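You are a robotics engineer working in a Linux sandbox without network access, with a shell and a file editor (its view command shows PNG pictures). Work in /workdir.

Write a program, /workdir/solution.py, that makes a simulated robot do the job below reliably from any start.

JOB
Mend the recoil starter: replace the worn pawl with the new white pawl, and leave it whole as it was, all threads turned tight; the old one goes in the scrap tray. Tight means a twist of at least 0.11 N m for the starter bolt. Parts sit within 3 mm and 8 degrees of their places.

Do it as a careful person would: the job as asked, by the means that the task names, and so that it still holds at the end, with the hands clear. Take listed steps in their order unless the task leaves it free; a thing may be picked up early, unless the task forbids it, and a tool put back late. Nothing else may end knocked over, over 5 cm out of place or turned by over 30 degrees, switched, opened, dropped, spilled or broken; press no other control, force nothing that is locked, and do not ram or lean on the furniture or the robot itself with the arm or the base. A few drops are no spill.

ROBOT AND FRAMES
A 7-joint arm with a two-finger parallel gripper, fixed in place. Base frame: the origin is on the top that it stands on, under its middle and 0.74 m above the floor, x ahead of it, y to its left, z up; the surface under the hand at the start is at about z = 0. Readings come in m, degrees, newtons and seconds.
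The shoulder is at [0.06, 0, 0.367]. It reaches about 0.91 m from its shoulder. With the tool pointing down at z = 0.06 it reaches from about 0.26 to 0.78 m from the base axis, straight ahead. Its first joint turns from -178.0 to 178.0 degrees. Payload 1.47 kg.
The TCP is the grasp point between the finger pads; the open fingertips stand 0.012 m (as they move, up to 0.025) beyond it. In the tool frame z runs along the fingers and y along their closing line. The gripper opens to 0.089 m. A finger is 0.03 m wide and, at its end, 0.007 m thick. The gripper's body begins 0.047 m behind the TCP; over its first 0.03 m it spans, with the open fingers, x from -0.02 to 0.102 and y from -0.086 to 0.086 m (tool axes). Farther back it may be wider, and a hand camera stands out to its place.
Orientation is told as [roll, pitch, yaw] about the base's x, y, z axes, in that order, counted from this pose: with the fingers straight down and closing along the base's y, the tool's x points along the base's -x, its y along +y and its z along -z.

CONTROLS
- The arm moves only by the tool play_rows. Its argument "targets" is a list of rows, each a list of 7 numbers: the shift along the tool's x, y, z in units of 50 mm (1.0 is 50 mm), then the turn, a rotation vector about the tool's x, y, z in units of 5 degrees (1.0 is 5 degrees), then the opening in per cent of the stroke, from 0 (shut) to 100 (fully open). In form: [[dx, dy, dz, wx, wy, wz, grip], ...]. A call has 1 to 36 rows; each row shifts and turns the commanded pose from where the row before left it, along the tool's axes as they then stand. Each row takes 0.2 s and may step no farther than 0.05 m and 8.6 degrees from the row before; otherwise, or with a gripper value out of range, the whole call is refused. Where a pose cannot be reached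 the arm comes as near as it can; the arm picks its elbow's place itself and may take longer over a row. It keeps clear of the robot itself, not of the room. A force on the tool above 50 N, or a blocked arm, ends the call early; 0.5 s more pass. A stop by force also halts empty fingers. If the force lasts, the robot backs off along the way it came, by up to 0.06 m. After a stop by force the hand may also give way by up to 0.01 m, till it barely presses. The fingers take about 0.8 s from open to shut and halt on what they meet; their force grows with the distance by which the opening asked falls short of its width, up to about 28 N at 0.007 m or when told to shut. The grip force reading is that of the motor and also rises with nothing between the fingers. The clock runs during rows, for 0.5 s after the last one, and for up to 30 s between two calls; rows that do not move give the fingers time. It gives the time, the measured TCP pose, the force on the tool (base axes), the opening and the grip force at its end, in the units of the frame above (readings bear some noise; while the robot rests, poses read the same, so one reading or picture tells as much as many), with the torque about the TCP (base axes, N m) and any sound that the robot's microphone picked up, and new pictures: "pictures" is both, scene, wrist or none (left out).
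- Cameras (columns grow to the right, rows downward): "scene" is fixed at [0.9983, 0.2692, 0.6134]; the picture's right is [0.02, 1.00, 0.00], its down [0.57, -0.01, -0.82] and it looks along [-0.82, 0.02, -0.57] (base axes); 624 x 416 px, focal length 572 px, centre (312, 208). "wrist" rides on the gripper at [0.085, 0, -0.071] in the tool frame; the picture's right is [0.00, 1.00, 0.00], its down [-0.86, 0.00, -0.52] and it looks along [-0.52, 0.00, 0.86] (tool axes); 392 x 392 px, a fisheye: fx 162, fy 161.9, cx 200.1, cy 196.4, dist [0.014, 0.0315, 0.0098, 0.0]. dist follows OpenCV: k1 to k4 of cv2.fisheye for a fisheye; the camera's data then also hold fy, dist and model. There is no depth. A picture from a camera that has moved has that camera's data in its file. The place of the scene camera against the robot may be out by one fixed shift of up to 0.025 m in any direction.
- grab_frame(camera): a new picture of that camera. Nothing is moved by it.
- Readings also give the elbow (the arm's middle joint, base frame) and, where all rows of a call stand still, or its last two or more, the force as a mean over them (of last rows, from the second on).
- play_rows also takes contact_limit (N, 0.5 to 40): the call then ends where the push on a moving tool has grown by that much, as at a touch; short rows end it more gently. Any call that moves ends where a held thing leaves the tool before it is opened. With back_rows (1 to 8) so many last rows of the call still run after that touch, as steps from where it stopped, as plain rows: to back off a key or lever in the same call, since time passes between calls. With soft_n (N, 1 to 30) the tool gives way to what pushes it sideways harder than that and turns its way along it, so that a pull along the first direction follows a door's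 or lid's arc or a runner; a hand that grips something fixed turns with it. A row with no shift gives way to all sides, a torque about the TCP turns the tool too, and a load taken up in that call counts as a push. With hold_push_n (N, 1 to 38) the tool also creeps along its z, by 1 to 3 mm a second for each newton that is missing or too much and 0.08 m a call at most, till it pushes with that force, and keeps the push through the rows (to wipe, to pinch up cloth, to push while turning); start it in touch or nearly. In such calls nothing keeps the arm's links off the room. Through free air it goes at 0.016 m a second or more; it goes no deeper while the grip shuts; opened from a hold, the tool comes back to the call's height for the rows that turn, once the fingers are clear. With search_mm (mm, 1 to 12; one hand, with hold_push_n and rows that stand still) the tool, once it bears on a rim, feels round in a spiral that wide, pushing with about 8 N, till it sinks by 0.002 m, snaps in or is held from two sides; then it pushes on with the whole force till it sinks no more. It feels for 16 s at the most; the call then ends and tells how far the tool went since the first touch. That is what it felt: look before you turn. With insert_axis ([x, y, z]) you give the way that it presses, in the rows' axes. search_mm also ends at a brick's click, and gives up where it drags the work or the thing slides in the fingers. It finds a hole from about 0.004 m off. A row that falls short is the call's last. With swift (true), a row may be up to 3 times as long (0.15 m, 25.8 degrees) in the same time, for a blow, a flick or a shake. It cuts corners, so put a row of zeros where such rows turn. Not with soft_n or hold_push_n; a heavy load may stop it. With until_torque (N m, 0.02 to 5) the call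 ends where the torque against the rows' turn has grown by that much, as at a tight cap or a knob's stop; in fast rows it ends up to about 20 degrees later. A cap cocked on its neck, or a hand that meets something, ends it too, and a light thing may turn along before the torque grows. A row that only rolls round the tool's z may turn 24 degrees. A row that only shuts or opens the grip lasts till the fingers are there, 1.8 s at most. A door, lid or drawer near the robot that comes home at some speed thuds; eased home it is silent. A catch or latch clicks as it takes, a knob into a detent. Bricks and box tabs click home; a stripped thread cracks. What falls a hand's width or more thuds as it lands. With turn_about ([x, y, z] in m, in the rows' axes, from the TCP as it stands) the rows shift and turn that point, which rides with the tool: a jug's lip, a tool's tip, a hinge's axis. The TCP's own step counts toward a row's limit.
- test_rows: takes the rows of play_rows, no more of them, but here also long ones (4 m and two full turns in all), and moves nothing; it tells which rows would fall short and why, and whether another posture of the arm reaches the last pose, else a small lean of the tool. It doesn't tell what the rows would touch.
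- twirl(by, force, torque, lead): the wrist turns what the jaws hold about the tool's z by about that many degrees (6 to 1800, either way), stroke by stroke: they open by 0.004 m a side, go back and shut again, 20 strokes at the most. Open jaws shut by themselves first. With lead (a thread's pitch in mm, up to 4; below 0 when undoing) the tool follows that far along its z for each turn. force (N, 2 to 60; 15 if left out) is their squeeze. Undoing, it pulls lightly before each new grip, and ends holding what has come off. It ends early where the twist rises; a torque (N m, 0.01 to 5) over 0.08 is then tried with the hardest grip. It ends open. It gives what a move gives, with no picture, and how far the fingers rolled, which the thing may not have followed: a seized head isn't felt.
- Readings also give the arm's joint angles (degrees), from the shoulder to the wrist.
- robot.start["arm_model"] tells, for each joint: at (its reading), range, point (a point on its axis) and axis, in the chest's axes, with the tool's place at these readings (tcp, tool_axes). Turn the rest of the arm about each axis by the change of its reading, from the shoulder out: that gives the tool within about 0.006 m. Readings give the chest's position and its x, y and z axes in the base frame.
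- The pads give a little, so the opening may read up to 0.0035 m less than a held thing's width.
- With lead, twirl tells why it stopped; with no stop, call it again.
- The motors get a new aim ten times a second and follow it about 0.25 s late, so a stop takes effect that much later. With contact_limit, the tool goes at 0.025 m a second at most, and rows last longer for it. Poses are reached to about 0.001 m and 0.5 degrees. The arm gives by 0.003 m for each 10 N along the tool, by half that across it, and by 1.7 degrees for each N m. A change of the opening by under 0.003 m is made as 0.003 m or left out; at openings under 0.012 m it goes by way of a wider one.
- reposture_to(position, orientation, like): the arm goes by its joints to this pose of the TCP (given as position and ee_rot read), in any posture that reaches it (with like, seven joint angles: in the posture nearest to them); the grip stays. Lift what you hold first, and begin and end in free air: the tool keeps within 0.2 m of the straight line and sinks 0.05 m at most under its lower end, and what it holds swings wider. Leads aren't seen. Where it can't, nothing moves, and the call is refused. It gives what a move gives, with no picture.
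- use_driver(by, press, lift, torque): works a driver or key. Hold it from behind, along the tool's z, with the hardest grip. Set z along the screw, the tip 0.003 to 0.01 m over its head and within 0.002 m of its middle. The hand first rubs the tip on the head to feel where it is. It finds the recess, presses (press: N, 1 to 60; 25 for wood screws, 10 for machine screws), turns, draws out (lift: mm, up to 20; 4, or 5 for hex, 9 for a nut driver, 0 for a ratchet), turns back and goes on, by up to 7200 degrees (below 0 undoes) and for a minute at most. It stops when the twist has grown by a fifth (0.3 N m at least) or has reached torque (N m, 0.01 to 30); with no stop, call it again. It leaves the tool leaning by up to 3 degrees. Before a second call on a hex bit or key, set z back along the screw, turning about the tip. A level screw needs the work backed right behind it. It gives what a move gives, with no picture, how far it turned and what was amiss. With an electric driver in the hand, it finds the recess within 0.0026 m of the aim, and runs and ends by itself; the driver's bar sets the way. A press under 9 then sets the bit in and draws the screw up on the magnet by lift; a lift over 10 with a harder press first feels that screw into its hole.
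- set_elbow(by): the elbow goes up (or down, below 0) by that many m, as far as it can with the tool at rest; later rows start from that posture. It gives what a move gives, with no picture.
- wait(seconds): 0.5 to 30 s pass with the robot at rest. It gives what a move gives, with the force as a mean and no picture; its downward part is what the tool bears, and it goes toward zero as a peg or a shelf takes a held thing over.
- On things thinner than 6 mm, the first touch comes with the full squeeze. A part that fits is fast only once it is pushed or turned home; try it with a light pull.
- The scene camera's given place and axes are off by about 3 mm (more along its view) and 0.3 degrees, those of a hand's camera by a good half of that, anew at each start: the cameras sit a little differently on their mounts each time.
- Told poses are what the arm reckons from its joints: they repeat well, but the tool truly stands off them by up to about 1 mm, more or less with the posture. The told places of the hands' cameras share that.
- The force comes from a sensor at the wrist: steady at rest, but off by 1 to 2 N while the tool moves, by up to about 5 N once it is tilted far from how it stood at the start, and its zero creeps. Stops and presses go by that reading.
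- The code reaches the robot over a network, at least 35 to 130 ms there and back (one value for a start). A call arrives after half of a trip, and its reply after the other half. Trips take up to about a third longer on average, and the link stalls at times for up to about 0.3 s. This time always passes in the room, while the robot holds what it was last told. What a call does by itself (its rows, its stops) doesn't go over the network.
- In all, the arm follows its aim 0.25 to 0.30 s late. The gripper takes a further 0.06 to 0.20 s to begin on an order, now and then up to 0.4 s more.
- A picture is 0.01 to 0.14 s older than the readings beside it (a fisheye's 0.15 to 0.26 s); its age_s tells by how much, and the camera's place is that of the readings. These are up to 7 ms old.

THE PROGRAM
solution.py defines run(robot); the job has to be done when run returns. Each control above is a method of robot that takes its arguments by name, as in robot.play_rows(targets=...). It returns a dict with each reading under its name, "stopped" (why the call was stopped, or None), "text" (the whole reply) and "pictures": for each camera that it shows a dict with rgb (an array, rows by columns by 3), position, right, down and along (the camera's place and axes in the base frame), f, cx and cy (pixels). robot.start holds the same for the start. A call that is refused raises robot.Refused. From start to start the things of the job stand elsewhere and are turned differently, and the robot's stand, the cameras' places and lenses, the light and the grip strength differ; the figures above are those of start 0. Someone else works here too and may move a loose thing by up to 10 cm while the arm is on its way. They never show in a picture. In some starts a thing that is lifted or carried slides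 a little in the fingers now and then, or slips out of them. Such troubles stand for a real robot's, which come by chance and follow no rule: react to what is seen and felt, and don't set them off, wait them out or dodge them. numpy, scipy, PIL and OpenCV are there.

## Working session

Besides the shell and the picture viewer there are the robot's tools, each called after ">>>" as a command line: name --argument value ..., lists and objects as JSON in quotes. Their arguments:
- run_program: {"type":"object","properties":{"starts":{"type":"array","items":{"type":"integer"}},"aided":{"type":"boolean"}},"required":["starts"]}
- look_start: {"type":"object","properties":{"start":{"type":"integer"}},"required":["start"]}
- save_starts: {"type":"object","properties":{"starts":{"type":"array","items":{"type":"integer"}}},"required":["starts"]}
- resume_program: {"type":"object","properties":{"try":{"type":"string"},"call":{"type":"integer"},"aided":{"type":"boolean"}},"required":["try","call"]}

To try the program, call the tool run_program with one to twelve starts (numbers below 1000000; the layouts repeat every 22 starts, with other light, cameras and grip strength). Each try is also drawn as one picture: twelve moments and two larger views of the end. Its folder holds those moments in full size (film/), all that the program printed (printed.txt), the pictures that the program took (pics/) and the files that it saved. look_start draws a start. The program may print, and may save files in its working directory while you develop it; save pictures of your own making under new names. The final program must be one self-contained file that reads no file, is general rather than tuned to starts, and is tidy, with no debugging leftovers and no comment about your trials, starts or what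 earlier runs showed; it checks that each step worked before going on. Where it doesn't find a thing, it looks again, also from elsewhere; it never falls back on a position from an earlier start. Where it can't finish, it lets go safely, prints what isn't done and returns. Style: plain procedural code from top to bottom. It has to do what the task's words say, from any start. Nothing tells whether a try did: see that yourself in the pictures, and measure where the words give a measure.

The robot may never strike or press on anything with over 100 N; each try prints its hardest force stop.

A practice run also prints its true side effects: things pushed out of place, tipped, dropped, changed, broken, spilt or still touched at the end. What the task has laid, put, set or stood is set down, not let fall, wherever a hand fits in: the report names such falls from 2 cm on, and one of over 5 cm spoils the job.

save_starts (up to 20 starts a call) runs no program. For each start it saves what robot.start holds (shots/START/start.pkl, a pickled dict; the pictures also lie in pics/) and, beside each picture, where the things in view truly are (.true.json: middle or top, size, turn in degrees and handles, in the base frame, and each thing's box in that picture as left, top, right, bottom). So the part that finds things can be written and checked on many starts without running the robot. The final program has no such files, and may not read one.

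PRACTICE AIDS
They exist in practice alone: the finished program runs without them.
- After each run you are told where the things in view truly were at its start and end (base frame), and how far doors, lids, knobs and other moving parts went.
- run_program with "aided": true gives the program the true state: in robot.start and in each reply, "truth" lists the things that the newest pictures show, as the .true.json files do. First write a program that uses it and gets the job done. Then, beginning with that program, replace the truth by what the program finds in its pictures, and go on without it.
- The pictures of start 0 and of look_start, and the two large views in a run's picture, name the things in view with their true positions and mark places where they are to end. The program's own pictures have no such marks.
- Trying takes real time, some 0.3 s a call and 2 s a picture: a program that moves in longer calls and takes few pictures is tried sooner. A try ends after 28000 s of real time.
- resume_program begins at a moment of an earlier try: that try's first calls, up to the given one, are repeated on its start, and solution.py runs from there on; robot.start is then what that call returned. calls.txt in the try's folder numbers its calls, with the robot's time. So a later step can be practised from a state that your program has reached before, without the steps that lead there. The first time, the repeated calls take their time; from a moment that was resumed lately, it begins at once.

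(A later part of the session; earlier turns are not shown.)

```bash
cd /workdir && ls . src dev keep runs | head -150 && wc -l src/*.py && cat mk.sh lg
```

```text
.:
dev
info.py
keep
lg
m.py
mk.sh
pics
runs
shots
solution.py
src
start0

dev:
dbg0.py
e1.py
e10.py
e11.py
e12.py
e13.py
e14.py
e2.py
e3.py
e4.py
e5.py
e6.py
e7.py
e8.py
e9.py
env.py
fit1.py
fit2.py
fitlib.py
kin.py
lib0.py
mos.py
t1.py
t10.py
t11.py
t12.py
t2.py
t3.py
t4.py
t5.py
t6.py
t7.py
t8.py
t9.py
v1.py
v2.py
viz.py

keep:
007
009
010
011_13
013
018_4
cal0.npy
d
j

runs:
002_start0
003_start0
004_start0
005_start0
006_start0
007_start0
008_start0
009_start0
010_start0
011_start0
011_start1
011_start10
011_start13
011_start15
011_start17
011_start18
011_start19
011_start2
011_start3
011_start6
011_start9
012_start10
012_start13
012_start17
013_start0
014_start0
015_start0
016_start0
017_start0
018_start2
018_start4
019_start4
020_start4
021_start1
021_start10
021_start13
021_start15
021_start18
021_start19
021_start2
021_start3
021_start5
021_start6
021_start7
021_start9

src:
p0_head.py
p1_core.py
p2_vision.py
p3_plan.py
p4_hands.py
p5_job.py
   60 src/p0_head.py
  233 src/p1_core.py
  343 src/p2_vision.py
  253 src/p3_plan.py
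  140 src/p4_hands.py
  241 src/p5_job.py
 1270 total
#!/bin/bash
cd /workdir; cat src/p*.py dev/dbg0.py "$@" > solution.py; python3 -m pyflakes solution.py 2>/dev/null || python3 -c "import ast;ast.parse(open('solution.py').read())"
#!/bin/bash
# lg run from to : compact log
sed -n "/$2/,/${3:-ZZZZ}/p" runs/$1/log.txt | grep -v '^    T.*\(scrap\|leaflet\|timber\)' | sed 's/ q \[[^]]*\]//; s/: the force on the tool changed.*//; s/  */ /g' | cut -c1-${4:-150}
```

```bash
cd /workdir && cat src/p0_head.py src/p1_core.py
```

```text
"""Mend the recoil starter: swap its worn pawl for the new white one and close it up again.

A pose of the hand is (x, y, z, heading, lean), in metres and degrees.  The heading is the
way the hand camera sticks out; a positive lean points the fingers that way, camera up.
The closing line of the fingers is always level.  The pose of a thing is (x, y, z, heading,
roll), where only the pawl ever has a roll.  All state lives in the dict `job`.
"""
import cv2
import numpy as np
from scipy import ndimage
from scipy.optimize import least_squares
from scipy.spatial.transform import Rotation

UP = np.array([0.0, 0.0, 1.0])

# The robot.
SHOULDER = np.array([0.06, 0.0, 0.367])
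UPPER_ARM, FOREARM = (0.293, 0.0525), (0.3425, 0.0775)   # length along the link, sideways offset
WRIST_BACK, WRIST_SIDE = 0.247, 0.076
STROKE = 0.089
FINGER_HALF = 0.015
GIVE = np.array([0.00015, 0.00015, 0.0003])              # m per N, tool axes
CAMERA = np.array([0.085, 0.0, -0.071])                  # the hand camera, tool frame
STAND = np.array([(0.135, 0.21, 0.1), (-0.135, 0.21, 0.1), (-0.135, -0.13, 0.1), (0.135, -0.13, 0.1)])
STAND_POST = (-0.1, 0.165)
LOW_LEAN = 65.0                                          # the flattest that the hand comes down to the bench

# The starter: origin under its post, x toward the pull handle.
RIM_TOP, RIM_OUTER, RIM_INNER = 0.030, 0.084, 0.0723
LUG_ANGLES, LUG_CIRCLE, LUG_RADIUS, LUG_HOLE = (60, 180, 300), 0.092, 0.008, 0.003
HANDLE_OUT = 0.112
REEL_TOP, POST_TOP, PEG_OUT = 0.032, 0.061, 0.029
PLATE_RADIUS, HUB_WIDTH, WASHER_WIDTH, WASHER_THICK = 0.038, 0.024, 0.033, 0.005
BOLT_SHANK, BOLT_LENGTH, BOLT_FLATS, PITCH = 0.024, 0.034, 0.014, 0.00125
SWING, TWIST = 240.0, 0.18                               # one stroke of the wrist; N m to tighten to
PRESS = 0.006                                            # the arm gives this much when it bears down on the bolt
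# For the parts on the post: the height of their foot, their width in the fingers, the fingertips' height above the foot.
SEATS = {"bolt": 0.040, "washer": 0.057, "plate": 0.044}
GRIPS = {"bolt": (BOLT_FLATS, 0.026), "washer": (WASHER_WIDTH, 0.0), "plate": (HUB_WIDTH, 0.0048)}

# A pawl: origin in the middle of its body, y toward the tip, x toward the bent side, the peg along -z.
PAWL_LENGTH, PAWL_WIDTH, PAWL_THICK = 0.036, 0.012, 0.011
PAWL_CORNERS = [(0.005, 0.005), (0.001, 0.018), (-0.006, 0.014)]
PEG_END, PEG_RADIUS = np.array([0.0, -0.012, -0.016]), 0.0035

BLOCK_TOP, BLOCK_HOLE = 0.016, np.array([0.0, -0.012, 0.016])

# Mixes of red, green and blue in which each thing stands out bright.
TINTS = {"starter": (1, -1, 0), "tray": (-1, 1, 0), "block": (0.2, 1, -0.4), "pawl": (-0.3, 0.3, 1),
         "washer": (-1, 0, 1), "plate": (-0.3, 1.3, -1), "worn pawl": (1, 0, -1), "hole": (0.3, 0.4, 0.3)}
# The least contrast and the least share of fitting outline for a thing to count as seen.
SURE = {"starter": (0.4, 0.5), "tray": (0.22, 0.4), "block": (0.15, 0.6), "pawl": (0.4, 0.65),
        "washer": (0.3, 0.5), "plate": (0.2, 0.5), "worn pawl": (0.15, 0.5)}
# Which parts of a thing's pose can be seen, and the turn after which it looks alike.
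FREE = {name: (0, 1) if name in ("washer", "plate") else (0, 1, 3) for name in SURE}
ALIKE = {"starter": 120, "tray": 180, "block": 360, "washer": 0.01, "plate": 0.01}
LYING = {"pawl": 0.0057, "worn pawl": 0.0057}            # height of the origin of a thing that lies on the bench
SURVEY_HEIGHT, MAP_CELL = 0.31, 0.004



class Trouble(Exception):
    """A step did not work out."""


# ---------------------------------------------------------------- geometry

def wrap(angle, period=360.0):
    return (angle + period / 2) % period - period / 2


def turn(axis, angle):
    return Rotation.from_euler(axis, angle, degrees=True).as_matrix()


def toward(heading):
    a = np.radians(heading)
    return np.stack([np.cos(a), np.sin(a), 0 * a], -1)


def unit(v):
    return v / (np.linalg.norm(v, axis=-1, keepdims=True) + 1e-12)


def at_height(place, z):
    return np.array([place[0], place[1], z])


def bearing(place):
    """Direction of a place as seen from the arm's first joint."""
    place = np.asarray(place)
    return np.degrees(np.arctan2(place[..., 1] - SHOULDER[1], place[..., 0] - SHOULDER[0]))


def hand_axes(heading, lean):
    angles = np.stack(np.broadcast_arrays(heading, -np.asarray(lean), 180.0), -1)
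    return turn("ZYX", angles)


def tip_reach(width):
    """How far the fingertips stand beyond the TCP at an opening."""
    return float(np.interp(width, [0, 0.008, 0.018, 0.031, 0.045, 0.067, 0.089],
                           [0.0245, 0.025, 0.0253, 0.0249, 0.0237, 0.0197, 0.0122]))


def pose_for(place, point, heading, lean=0.0):
    """The pose that brings `point` (tool frame) to `place`."""
    return np.r_[np.asarray(place) - hand_axes(heading, lean) @ point, heading, lean]


def raised(pose, dz):
    return pose + [0, 0, dz, 0, 0]


# ---------------------------------------------------------------- reach and clearance

def postures(job, poses):
    """Best arm posture for each pose: joint angles, cost (inf if out of reach), wrist, elbow."""
    def angle(a, b, about):
        return np.degrees(np.arctan2(np.sum(np.cross(a, b) * about, -1), np.sum(a * b, -1)))

    poses = np.atleast_2d(poses)
    axes = hand_axes(poses[:, 3], poses[:, 4])
    q7 = np.tile(np.arange(-165.0, 166.0, 7.5), 2)
    branch = np.repeat([1.0, -1.0], len(q7) // 2)[:, None]
    z = axes[:, None, :, 2]
    x6 = np.einsum("nij,kj->nki", axes, toward(-q7))
    wrist = poses[:, None, :3] - WRIST_BACK * z - WRIST_SIDE * x6
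    a6 = np.cross(x6, z)
    span = np.linalg.norm(wrist - SHOULDER, axis=-1, keepdims=True)
    out = (wrist - SHOULDER) / span
    upper, fore = np.hypot(*UPPER_ARM), np.hypot(*FOREARM)
    with np.errstate(invalid="ignore", divide="ignore"):
        along = (span ** 2 + upper ** 2 - fore ** 2) / (2 * span)
        aside = np.sqrt(upper ** 2 - along ** 2)
        slope3 = np.arctan2(aside, along) + np.arctan2(UPPER_ARM[1], UPPER_ARM[0])
        slope5 = np.arctan2(-aside, span - along) - np.arctan2(FOREARM[1], FOREARM[0])
        share = np.sum(a6 * out, -1, keepdims=True)
        rest = unit(a6 - share * out)
        c = -share / np.tan(slope5) / np.sqrt(1 - share ** 2)
        side = c * rest + branch * np.sqrt(1 - c ** 2) * np.cross(out, rest)
        a3 = np.cos(slope3) * out + np.sin(slope3) * side
        a5 = np.cos(slope5) * out + np.sin(slope5) * side
        a4 = np.cross(side, out)
        a2 = unit(np.cross(UP, a3))
        a2 *= np.sign(np.sum(a2 * a4, -1, keepdims=True))
        q = np.stack([np.degrees(np.arctan2(-a2[..., 0], a2[..., 1])), angle(UP, a3, a2), angle(a2, a4, a3),
                      np.degrees(slope3 - slope5)[..., 0], angle(a4, a6, a5), angle(a5, z, a6),
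                      np.broadcast_to(q7, span.shape[:2])], -1)
        elbow = SHOULDER + along * out + aside * side
        low, high = job["limits"].T
        margin = np.minimum(q - low, high - q)
        margin[..., 3] = np.minimum(margin[..., 3] + 6, q[..., 3] - 30)
        margin[..., 5] = np.minimum(margin[..., 5], q[..., 5] + 5)
        cost = (np.sum((np.maximum(25 - margin, 0) / 20) ** 2, -1) + 3 * a4[..., 2] ** 2
                + 0.3 * (q[..., 6] / 150) ** 2 + 0.5 * (q[..., 4] / 90) ** 2)
        good = (margin.min(-1) > 6) & (side[..., 2] > 0.4) & (abs(a4[..., 2]) < 0.6)
    cost = np.where(good, cost, np.inf)
    best = np.arange(len(poses)), np.argmin(cost, 1)
    return q[best], cost[best], wrist[best], elbow[best]


# ---------------------------------------------------------------- moving

def note(job, reply):
    job["reply"] = reply
    job["place"] = np.array(reply["position"], float)
    job["axes"] = turn("xyz", reply["ee_rot"]) @ np.diag([-1.0, 1.0, -1.0])
    job["force"] = reply["contact_force"] - job["no force"]
    job["width"] = reply["width"]
    return reply


def pose_now(job):
    """The pose that the arm was last told to hold."""
    axes = job["aim_axes"]
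    heading = np.degrees(np.arctan2(axes[0, 1], -axes[1, 1]))
    return np.r_[job["aim"], heading, np.degrees(np.arctan2(axes[2, 0], -axes[2, 2]))]


def play(job, poses, **options):
    """One row for each pose.  Returns why the arm stopped early, or None."""
    for first in range(0, len(poses), 36):
        part = np.array(poses[first:first + 36])
        places = np.vstack([job["aim"], part[:, :3]])
        axes = np.concatenate([job["aim_axes"][None], hand_axes(part[:, 3], part[:, 4])])
        back = axes[:-1].transpose(0, 2, 1)
        shifts = np.einsum("nij,nj->ni", back, np.diff(places, axis=0))
        turns = Rotation.from_matrix(back @ axes[1:]).as_rotvec(degrees=True)
        rows = np.c_[shifts / 0.05, turns / 5, np.full(len(part), 100 * job["opening"] / STROKE)]
        if np.linalg.norm(turns[0]) > 8.5:
            level_hand(job)
            return play(job, poses[first:], **options)
        stopped = note(job, job["robot"].play_rows(targets=np.round(rows, 6).tolist(), **options))["stopped"]
        track_aim(job, places, axes, stopped)
        if stopped:
            return stopped
    return None


def level_hand(job):
    """Take out the sideways tilt that an arm at the end of its reach may be left with."""
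    axes = hand_axes(*pose_now(job)[3:])
    tilt = Rotation.from_matrix(job["aim_axes"].T @ axes).as_rotvec(degrees=True)
    count = int(np.linalg.norm(tilt) / 8) + 1
    row = [0, 0, 0, *(tilt / count / 5).tolist(), 100 * job["opening"] / STROKE]
    note(job, job["robot"].play_rows(targets=[row] * count))
    job["aim_axes"] = axes


def track_aim(job, places, axes, stopped):
    """Follow the commanded pose: readings scatter around it, so they only nudge the estimate."""
    seen = job["place"] - job["axes"] @ (GIVE * (job["force"] @ job["axes"]))
    aim, aim_axes = places[-1], axes[-1]
    if stopped:
        share = np.linspace(0, 1, 100)[:, None, None]
        way = (places[:-1] + share * np.diff(places, axis=0)).reshape(-1, 3)
        aim = way[np.argmin(np.linalg.norm(way - seen, axis=1))]
    moved = np.ptp(places, axis=0).max() > 0.001
    job["aim"] = aim + (seen - aim) * np.where(abs(seen - aim) > 0.0018, 1.0, 0.15 * moved)
    off = Rotation.from_matrix(aim_axes.T @ job["axes"]).as_rotvec(degrees=True)
    turned = abs(axes - axes[0]).max() > 0.05
    off *= np.where(abs(off) > 1.2, 1.0, 0.15 * turned)
    job["aim_axes"] = aim_axes @ Rotation.from_rotvec(off, degrees=True).as_matrix()


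def leg(start, end, step, swing):
    """Poses from start to end; long legs curve around the robot, and the wrist stays in range."""
    end = np.array(end, float)
    a, b = bearing(start), bearing(end)
    end[3] = start[3] + wrap(end[3] - start[3])
    if abs(end[3] - start[3] - (b - a)) > 20:
        end[3] = start[3] + (b - a) + wrap(end[3] - b) - wrap(start[3] - a)
    near, far = (np.hypot(*(p[:2] - SHOULDER[:2])) for p in (start, end))
    length = np.linalg.norm([far - near, np.radians(b - a) * max(near, far), end[2] - start[2]])
    count = int(np.ceil(max(length / step, np.hypot(*(end - start)[3:]) / swing, 1)))
    share = np.arange(1, count + 1) / count
    poses = start + share[:, None] * (end - start)
    if length > 0.06:
        poses[:, :2] = SHOULDER[:2] + (near + share * (far - near))[:, None] * toward(a + share * (b - a))[:, :2]
    return list(poses)


def go(job, *stations, step=0.03, swing=8.0, rest=0, **options):
    poses = [pose_now(job)]
    for station in stations:
        poses += leg(poses[-1], station, step, swing)
    return play(job, poses[1:] + poses[-1:] * rest, **options)


def feel_down(job, depth, limit=3.0, step=0.002):
    """Sink by up to `depth`.  True if something was met."""
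    return bool(go(job, raised(pose_now(job), -depth), step=step, contact_limit=limit))


def set_opening(job, width):
    job["opening"] = min(width, STROKE)
    note(job, job["robot"].play_rows(targets=[[0, 0, 0, 0, 0, 0, 100 * job["opening"] / STROKE]]))


def spin(job, angle, sink=0.0, pace=20.0, press=0.0, **options):
    """Roll the upright hand clockwise, sinking on the way, and aiming `press` lower meanwhile.

    Returns why it stopped early, or None.
    """
    count, grip = int(np.ceil(abs(angle) / pace)), 100 * job["opening"] / STROKE
    rows = [[0, 0, sink / count / 0.05, 0, 0, angle / count / 5, grip]] * count
    if press:
        down, still, up = ([0, 0, sign * press / 2 / 0.05, 0, 0, 0, grip] for sign in (1, 0, -1))
        rows = [down, down, still] + rows + [still, up, up]
    stopped = note(job, job["robot"].play_rows(targets=rows, **options))["stopped"]
    job["aim"] = job["place"] if stopped else job["aim"] - sink * UP
    if stopped:
        angle = Rotation.from_matrix(job["aim_axes"].T @ job["axes"]).as_rotvec(degrees=True)[2]
    job["aim_axes"] = job["aim_axes"] @ turn("z", angle)
    return stopped


def raise_elbow(job):
    """The arm lets its elbow wander; bring it back up, the tool at rest."""
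    _, cost, _, elbow = postures(job, pose_now(job))
    missing = elbow[0, 2] - job["reply"]["elbow"][2]
    if np.isfinite(cost[0]) and missing > 0.025:
        note(job, job["robot"].set_elbow(by=float(missing)))


def begin(robot):
    job = {"robot": robot, "opening": STROKE, "mount": np.zeros(6), "things": {}, "held": None, "no force": np.zeros(3),
           "limits": np.array(robot.start["arm_model"]["range"]),
           "fixed": np.vstack([edge_points(STAND, 0.02)] + [disc(0.03, z, at=STAND_POST)[::4] for z in (0.2, 0.3, 0.4)])}
    note(job, robot.start)
    job["aim"], job["aim_axes"] = job["place"], job["axes"]
    return job
```

```bash
cd /workdir && cat src/p2_vision.py
```

```text
# ---------------------------------------------------------------- pictures

def remounted(picture, mount):
    """The picture with its camera shifted and turned by `mount` (camera axes)."""
    told = np.array([picture["right"], picture["down"], picture["along"]])
    return dict(picture, eye=picture["position"] + mount[:3] @ told,
                frame=Rotation.from_rotvec(mount[3:]).as_matrix() @ told)


def project(picture, points):
    q = (np.asarray(points) - picture["eye"]) @ picture["frame"].T
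    if "dist" in picture:
        off = np.hypot(q[..., 0], q[..., 1]) + 1e-12
        angle = np.arctan2(off, q[..., 2])
        scale = angle * np.polyval(np.r_[picture["dist"][::-1], 1], angle ** 2) / off
    else:
        scale = 1 / np.maximum(q[..., 2], 1e-3)
    return np.stack([picture["cx"] + picture["f"] * scale * q[..., 0],
                     picture["cy"] + picture.get("fy", picture["f"]) * scale * q[..., 1]], -1) - 0.5


def sample(picture, image, points):
    """Values of `image` where the points (rows by columns by 3) appear."""
    uv = np.clip(project(picture, points), -9, 9999).astype(np.float32)
    return cv2.remap(np.asarray(image, np.float32), uv[..., 0], uv[..., 1], cv2.INTER_LINEAR)


def clear_view(picture, place, axes, width):
    """Mask of a hand picture without the hand itself and the dark corners."""
    mask = np.zeros(picture["rgb"].shape[:2], np.uint8)
    cv2.circle(mask, (round(picture["cx"]), round(picture["cy"])), min(mask.shape) // 2 - 9, 1, -1)
    tip, half = tip_reach(width), width / 2
    blade = [(half - 0.002, tip + 0.002), (half + 0.010, tip + 0.002), (half + 0.018, tip - 0.017),
             (half + 0.018, tip - 0.05), (half - 0.002, tip - 0.05)]
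    link = [(half - 0.002, tip - 0.03), (half + 0.022, tip - 0.03), (half + 0.075, -0.05), (half - 0.002, -0.07)]
    parts = [[(x, side * y, z) for y, z in outline for x in (-0.017, 0.017)]
             for outline in (blade, link) for side in (-1, 1)]
    parts += [[(0.022, y + dy, z) for dy in (0, 0.025) for z in (-0.039, -0.15)] for y in np.arange(-0.1, 0.09, 0.025)]
    for part in parts:
        corners = project(picture, place + np.array(part) @ axes.T)
        cv2.fillConvexPoly(mask, cv2.convexHull(np.round(corners).astype(np.int32)), 0)
    return mask


def hand_picture(job):
    picture = remounted(job["robot"].grab_frame(camera="wrist")["pictures"]["wrist"], job["mount"])
    picture["clear"] = clear_view(picture, job["place"], job["axes"], job["width"])
    return picture


def scene_picture(job):
    picture = remounted(job["robot"].grab_frame(camera="scene")["pictures"]["scene"], np.zeros(6))
    picture["clear"] = np.ones(picture["rgb"].shape[:2], np.uint8)
    return picture


def level_grid(middle, half, cell):
    steps = np.arange(-round(half / cell), round(half / cell) + 1) * cell
    x, y = np.meshgrid(middle[0] + steps, middle[1] + steps)
    return np.stack([x, y, np.full_like(x, middle[2])], -1)


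def from_above(picture, grid):
    """The picture laid onto a level grid, and where that is really seen."""
    return sample(picture, picture["rgb"], grid), sample(picture, picture["clear"], grid) > 0.99


def mosaic(pictures, grid):
    """Log colours on a level grid, as the median over the pictures, and where any of them sees."""
    views = [from_above(picture, grid) for picture in pictures]
    count = sum(seen.astype(int) for _, seen in views)
    ranked = np.sort([np.where(seen[..., None], rgb, 255) for rgb, seen in views], 0)
    middle = np.take_along_axis(ranked, (count // 2)[None, ..., None], 0)[0]
    return np.log(middle + 8), count > 0


# ---------------------------------------------------------------- shapes

def disc(radius, *heights, at=(0, 0)):
    rim = radius * toward(np.arange(0.0, 360.0, 5 if radius > 0.02 else 15))
    return np.vstack([rim + at_height(at, z) for z in heights])


def slab(outline, *heights):
    return np.array([(x, y, z) for x, y in outline for z in heights])


def box(half_x, half_y, *heights):
    return slab([(half_x, half_y), (-half_x, half_y), (-half_x, -half_y), (half_x, -half_y)], *heights)


def shape_of(name):
    """The convex pieces and the holes that make up what is seen of a thing."""
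    if name == "starter":
        lugs = [LUG_CIRCLE * toward(angle) for angle in LUG_ANGLES]
        ears = [np.vstack([disc(LUG_RADIUS, RIM_TOP, at=k * lug) for k in (0.8, 1)]) for lug in lugs]
        holes = [disc(RIM_INNER, RIM_TOP)] + [disc(LUG_HOLE, RIM_TOP, at=lug) for lug in lugs]
        return [disc(RIM_OUTER, RIM_TOP)] + ears, holes
    if "pawl" in name:
        faces = (-PAWL_THICK / 2, PAWL_THICK / 2)
        body = [disc(PAWL_WIDTH / 2, *faces, at=PEG_END), slab(PAWL_CORNERS, *faces)]
        peg = [disc(PEG_RADIUS, 0, PEG_END[2] + 0.002, at=PEG_END), disc(0.002, PEG_END[2], at=PEG_END)]
        return [np.vstack(body), np.vstack(peg)], []
    return {"tray": ([np.vstack([disc(0.01, 0.004, 0.03, at=corner) for corner in box(0.06, 0.04, 0)])], []),
            "block": ([box(0.026, 0.032, BLOCK_TOP)], [disc(0.004, BLOCK_TOP, at=BLOCK_HOLE)]),
            "washer": ([disc(WASHER_WIDTH / 2, 0, WASHER_THICK)], []),
            "plate": ([disc(PLATE_RADIUS, 0.001, 0.003)], []),
            "bolt": ([disc(0.0105, BOLT_SHANK - 0.002, BOLT_SHANK), disc(0.008, BOLT_SHANK, BOLT_LENGTH),
                      disc(0.004, 0, BOLT_SHANK)], []),
            "hole": ([], [disc(0.004, 0)])}[name]


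def thing_axes(pose):
    return turn("ZY", [pose[3], -pose[4]])


def placed(pose, points):
    return pose[:3] + np.asarray(points) @ thing_axes(pose).T


def silhouette(picture, pieces, holes, pose):
    """Points on a shape's outline, in its own frame, and the pixel normals that lead off it."""
    rims = []
    for corners in pieces + holes:
        uv = np.float32(project(picture, placed(pose, corners)))
        order = cv2.convexHull(uv, returnPoints=False)[:, 0]
        order = np.r_[order, order[0]]
        rims.append((corners[order], uv[order]))
    points, normals = [], []
    for index, (corners, uv) in enumerate(rims):
        sides = np.diff(uv, axis=0)
        run = np.r_[0, np.cumsum(np.linalg.norm(sides, axis=1))]
        at = np.arange(0.01, run[-1], max(1.2, run[-1] / 100))
        spots = np.stack([np.interp(at, run, column) for column in np.c_[corners, uv].T], -1)
        keep = np.ones(len(at), bool)
        for other in range(len(pieces)):
            if other != index < len(pieces):
                keep &= [cv2.pointPolygonTest(rims[other][1], tuple(spot[3:]), True) < -1 for spot in spots]
        outward = unit(sides[np.searchsorted(run, at) - 1])[:, ::-1] * [1, -1]
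        points.append(spots[keep, :3])
        normals.append(outward[keep] * (1 if index < len(pieces) else -1))
    return np.vstack(points), np.vstack(normals)


def find_edges(picture, image, uv, normals, reach):
    """Where `image` falls most steeply along each normal: the pixels, and the fall (nan if hidden)."""
    steps = np.arange(-reach - 1, reach + 1.01, 0.25)
    line = (uv[:, None] + steps[:, None] * normals[:, None]).transpose(2, 0, 1)[::-1]
    values = ndimage.map_coordinates(image, line, order=1)
    fall = -4 * ndimage.gaussian_filter1d(values, 3, axis=1, order=1, mode="nearest")
    best = np.argmax((fall * (1 - 0.5 * (steps / reach) ** 2))[:, 4:-4], 1) + 4
    rows = np.arange(len(best))
    for _ in range(2):
        best += np.sign(fall[rows, best + 1] - fall[rows, best - 1]).astype(int) * (
            fall[rows, best] < np.maximum(fall[rows, best + 1], fall[rows, best - 1]))
    a, b, c = (fall[rows, best + k] for k in (-1, 0, 1))
    pixels = uv + (steps[best] + 0.125 * np.clip((a - c) / (a - 2 * b + c - 1e-9), -1, 1))[:, None] * normals
    seen = ndimage.map_coordinates(picture["clear"], line, order=0)[:, [0, -1]].all(1)
    return pixels, np.where(seen, b * (b >= np.maximum(a, c)), np.nan)


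def fit_shape(pictures, name, pose, free=(0, 1, 3), reaches=(5, 3, 2, 2)):
    """Fit the free parts of a thing's pose to the edges seen.  Gives the pose and the share that fits.

    Six more numbers after the pose stand for the hand camera's mounting.
    """
    def view(picture):
        return remounted(picture, pose[5:]) if len(pose) > 5 else picture

    def misfit(values):
        pose[free] = values
        parts = [np.sum((project(view(picture), placed(pose, points)) - pixels) * normals, 1)
                 for picture, points, normals, pixels in edges]
        return np.concatenate(parts + [80 * pose[5:]])

    pose, free, shape = np.array(pose, float), list(free), shape_of(name)
    images = [picture["rgb"] @ np.float32(TINTS[name]) for picture in pictures]
    for reach in reaches:
        edges, in_view = [], 0
        for picture, image in zip(map(view, pictures), images):
            points, normals = silhouette(picture, *shape, pose)
            pixels, fall = find_edges(picture, image, project(picture, placed(pose, points)), normals, reach)
            found = fall > max(1.5, 0.2 * np.percentile(np.nan_to_num(fall), 80))
            edges.append((picture, points[found], normals[found], pixels[found]))
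            in_view += np.isfinite(fall).sum()
        count = sum(len(edge[1]) for edge in edges)
        if count < 4 * len(free):
            return pose, 0.0
        result = least_squares(misfit, pose[free], loss="cauchy", f_scale=0.2 * reach, x_scale="jac", max_nfev=20)
        pose[free] = result.x
    return pose, np.sum(np.exp(-(result.fun[:count] / 0.8) ** 2)) / in_view


# ---------------------------------------------------------------- finding things

def marks(pictures, name, middle, half, z=0.0):
    """Places around `middle` where a patch of the thing's colour and size shows: (score, pose), best first."""
    pieces, holes = shape_of(name)
    size = abs(pieces[0][:, :2]).max()
    cell = 0.004 if size > 0.05 else 0.002
    grid = level_grid(at_height(middle, z + pieces[0][:, 2].max()), half + size, cell)
    colours, seen = mosaic(pictures, grid)
    if not seen.any():
        return []
    image = colours @ TINTS[name]
    image, seen = np.float32(np.maximum(image, np.percentile(image[seen], 25)) * seen), np.float32(seen)
    local = level_grid(np.zeros(3), 1.3 * size + 5 * cell, cell)
    best, best_heading = np.full(image.shape, -9.0), np.zeros(image.shape)
    for heading in range(0, 1 if name in ("starter", "washer", "plate") else 180, 15):
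        body, hollow = np.zeros((2,) + local.shape[:2], np.uint8)
        for mask, parts in ((body, pieces[:1]), (hollow, holes[:1])):
            for part in parts:
                corners = (part @ turn("z", heading).T)[:, :2] / cell + len(local) // 2
                cv2.fillConvexPoly(mask, cv2.convexHull(np.round(corners).astype(np.int32)), 1)
        inner = ndimage.binary_erosion(body > hollow)
        outer = ndimage.binary_dilation(body, iterations=4) & ~ndimage.binary_dilation(body)
        own = local @ turn("z", heading)
        quarters = [(sx * own[..., 0] >= 0) & (sy * own[..., 1] >= 0) for sx in (-1, 1) for sy in (-1, 1)]
        kernels = [np.float32(zone & quarter) for zone in (inner, outer) for quarter in quarters]
        means = np.array([cv2.filter2D(image, -1, kernel) / np.maximum(cv2.filter2D(seen, -1, kernel), 0.5)
                          for kernel in kernels])
        steps = np.sort(np.where(means[4:] * means[:4] == 0, 0, means[:4] - means[4:]), 0)
        score = steps[:2].mean(0) * (cv2.filter2D(seen, -1, np.float32(outer) / outer.sum()) > 0.7)
        best_heading[score > best] = heading
        best = np.maximum(best, score)
    peaks = np.argwhere((best == ndimage.maximum_filter(best, round(2 * size / cell))) & (best > 0.1))
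    found = [(best[i, j], np.r_[grid[i, j, :2], z, best_heading[i, j], 0]) for i, j in peaks]
    return sorted(found, key=lambda mark: -mark[0])


def starter_turn(pictures, middle):
    """Direction of the pull handle: the lugs leave three choices, and the dark one is it."""
    ring = at_height(middle, RIM_TOP) + np.multiply.outer([0.089, 0.093, 0.097], toward(np.arange(0.0, 360.0)))
    red = sum(((rgb[..., 0] > 2.2 * rgb[..., 1] + 5) & seen).mean(0)
              for rgb, seen in (from_above(picture, ring) for picture in pictures))
    lugs = ndimage.uniform_filter1d(red, 9, mode="wrap") - ndimage.uniform_filter1d(red, 25, mode="wrap")
    choices = np.argmax(lugs.reshape(3, 120).sum(0)) + np.array(LUG_ANGLES)
    probes = np.array([(x, y, 0.015) for x in (HANDLE_OUT, HANDLE_OUT + 0.026) for y in np.linspace(-0.03, 0.03, 13)])
    probes = np.array([at_height(middle, 0) + probes @ turn("z", choice).T for choice in choices])
    darkness = 0
    for picture in pictures:
        rgb, seen = from_above(picture, probes)
        darkness += np.sum(np.clip(np.log((rgb[:, 13:, 0] + 5) / (rgb[:, :13, 0] + 5)), -0.5, 0.5)
                           * seen[:, 13:] * seen[:, :13], 1)
    return float(choices[np.argmax(darkness)])


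def bare_bench(pictures, grid, starter):
    """Which cells of the grid are bare wood: coloured like that by the starter, its grain alike in all pictures."""
    grains, count = [], 0
    for picture in pictures:
        rgb, seen = from_above(picture, grid)
        light = cv2.GaussianBlur(np.log(rgb.sum(-1) + 20), (0, 0), 0.6)
        seen = ndimage.binary_erosion(seen, iterations=3)
        grains.append(seen * np.clip(light - cv2.medianBlur(light, 5), -0.02, 0.02))
        count = count + seen
    power = np.sum(np.square(grains), 0)
    alike = (ndimage.gaussian_filter(np.sum(grains, 0) ** 2 - power, 3)
             / (ndimage.gaussian_filter(power * (count - 1), 3) + 1e-9))
    colours = cv2.GaussianBlur(mosaic(pictures, grid)[0], (0, 0), 1.0)
    near = abs(np.linalg.norm(grid[..., :2] - starter[:2], axis=-1) - 0.14) < 0.04
    plain = (alike > 0.45 * np.percentile(alike[near], 70)) & (count > 1)
    plain &= np.hypot(*np.gradient(colours, axis=(0, 1))).max(-1) < 0.085
    near &= plain
    tone = colours @ np.array([[1, -1, 0], [0, 1, -1], [0.07, 0.07, 0.07]]).T
    plain &= np.linalg.norm(tone - np.median(tone[near], 0), axis=-1) < 0.2
    labels = ndimage.label(ndimage.binary_opening(plain, iterations=3))[0]
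    return (np.bincount(labels[near], minlength=labels.max() + 1) > 0.1 * near.sum())[labels] & (labels > 0)


def rays(picture, pixels):
    flat = (pixels + 0.5 - [picture["cx"], picture["cy"]]) / [picture["f"], picture["fy"]]
    angles = np.linspace(0, 1.4, 200)
    angle = np.interp(np.hypot(*flat.T), angles * np.polyval(np.r_[picture["dist"][::-1], 1], angles ** 2), angles)
    return np.c_[unit(flat) * np.sin(angle)[:, None], np.cos(angle)] @ picture["frame"]


def high_points(pictures):
    """Points above the bench, from corners followed through three neighbouring hand pictures."""
    greys = [cv2.cvtColor(picture["rgb"], cv2.COLOR_RGB2GRAY) for picture in pictures]
    greys = [cv2.addWeighted(grey, 1.5, cv2.GaussianBlur(grey, (0, 0), 12), -1.5, 128) for grey in greys]
    clear = cv2.erode(pictures[0]["clear"], np.ones((9, 9)))
    found = []
    for first, picture in enumerate(pictures):
        corners = cv2.goodFeaturesToTrack(greys[first], 900, 0.005, 4, mask=clear)[:, 0]
        sight = rays(picture, corners)
        for distance in (0.16, 0.22, 0.3, 0.5):
            lines, good = [], True
            for other, grey in zip(pictures, greys):
                guess = np.float32(project(other, picture["eye"] + distance * sight))
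                pixels, ok, error = cv2.calcOpticalFlowPyrLK(greys[first], grey, corners, guess, winSize=(11, 11),
                                                             maxLevel=1, flags=cv2.OPTFLOW_USE_INITIAL_FLOW)
                good &= (ok[:, 0] > 0) & (error[:, 0] < 14) & (ndimage.map_coordinates(clear, pixels.T[::-1], order=0) > 0)
                lines.append(rays(other, pixels))
            across = np.eye(3) - np.einsum("vni,vnj->vnij", lines, lines)
            eyes = np.array([other["eye"] for other in pictures])
            points = np.linalg.solve(across.sum(0) + 1e-9 * np.eye(3),
                                     np.einsum("vnij,vj->ni", across, eyes)[..., None])[..., 0]
            miss = np.linalg.norm(unit(points - eyes[:, None]) - lines, axis=-1).max(0)
            found.append(points[good & (miss < 0.003) & (points[:, 2] > 0.025)
                                & (np.linalg.norm(points - eyes[0], axis=1) < 0.7)])
    points = np.vstack(found)
    points = points[np.unique(np.round(points / 0.012), axis=0, return_index=True)[1]]
    return points[np.sum(np.linalg.norm(points[:, None] - points, axis=-1) < 0.035, 1) > 4]


def leaning_board(points, grid, bare):
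    """The leaflet, filled in from the points on its face: its points, and the level plane of its foot."""
    picks = points[np.random.default_rng(0).integers(len(points), size=(400, 3))]
    normals = unit(np.cross(picks[:, 1] - picks[:, 0], picks[:, 2] - picks[:, 0]))
    on = abs(np.einsum("knj,kj->kn", points - picks[:, :1], normals)) < 0.006
    face = points[on[np.argmax(on.sum(1) * (abs(abs(normals[:, 2]) - 0.55) < 0.25))]]
    normal = np.linalg.svd(face - face.mean(0), full_matrices=False)[2][2]
    back = -unit(at_height(normal, 0)) * np.sign(normal[2])
    across, run = np.cross(UP, back), abs(normal[2]) / np.hypot(*normal[:2])
    foot = face.mean(0) - face[:, 2].mean() * (UP + run * back)
    steps = np.arange(-0.45, 0.451, 0.01)
    covered = ndimage.label(on_grid(grid, bare, foot + 0.012 * back + steps[:, None] * across) == 0)[0]
    steps = steps[covered == covered[len(steps) // 2]]
    board = [foot + step * across + z * (UP + run * back) for step in steps for z in np.arange(0, 0.28, 0.025)]
    return np.array(board), np.r_[back, -back @ foot]


def on_grid(grid, values, places):
    cells = (np.atleast_2d(places)[..., :2] - grid[0, 0, :2]) / (grid[0, 1, 0] - grid[0, 0, 0])
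    return ndimage.map_coordinates(np.float32(values), [cells[..., 1], cells[..., 0]], order=0)


def guesses(pictures, name, pose):
    """The poses that a mark may stand for."""
    if name == "starter":
        return [np.r_[pose[:3], starter_turn(pictures, pose), 0]]
    if "pawl" in name:
        return [pose + [0, 0, 0, flip, roll] for flip in (0, 180) for roll in (90, 180, 270)]
    return [pose + [0, 0, 0, flip, 0] for flip in range(0, 360 if name == "block" else 1, 90)]


def best_fit(pictures, name, found):
    """The pose that fits best among those that the marks stand for, and its share."""
    fits = [fit_shape(pictures, name, guess, FREE[name]) for _, pose in found for guess in guesses(pictures, name, pose)]
    return max(fits, key=lambda fit: fit[1], default=(None, 0.0))
```

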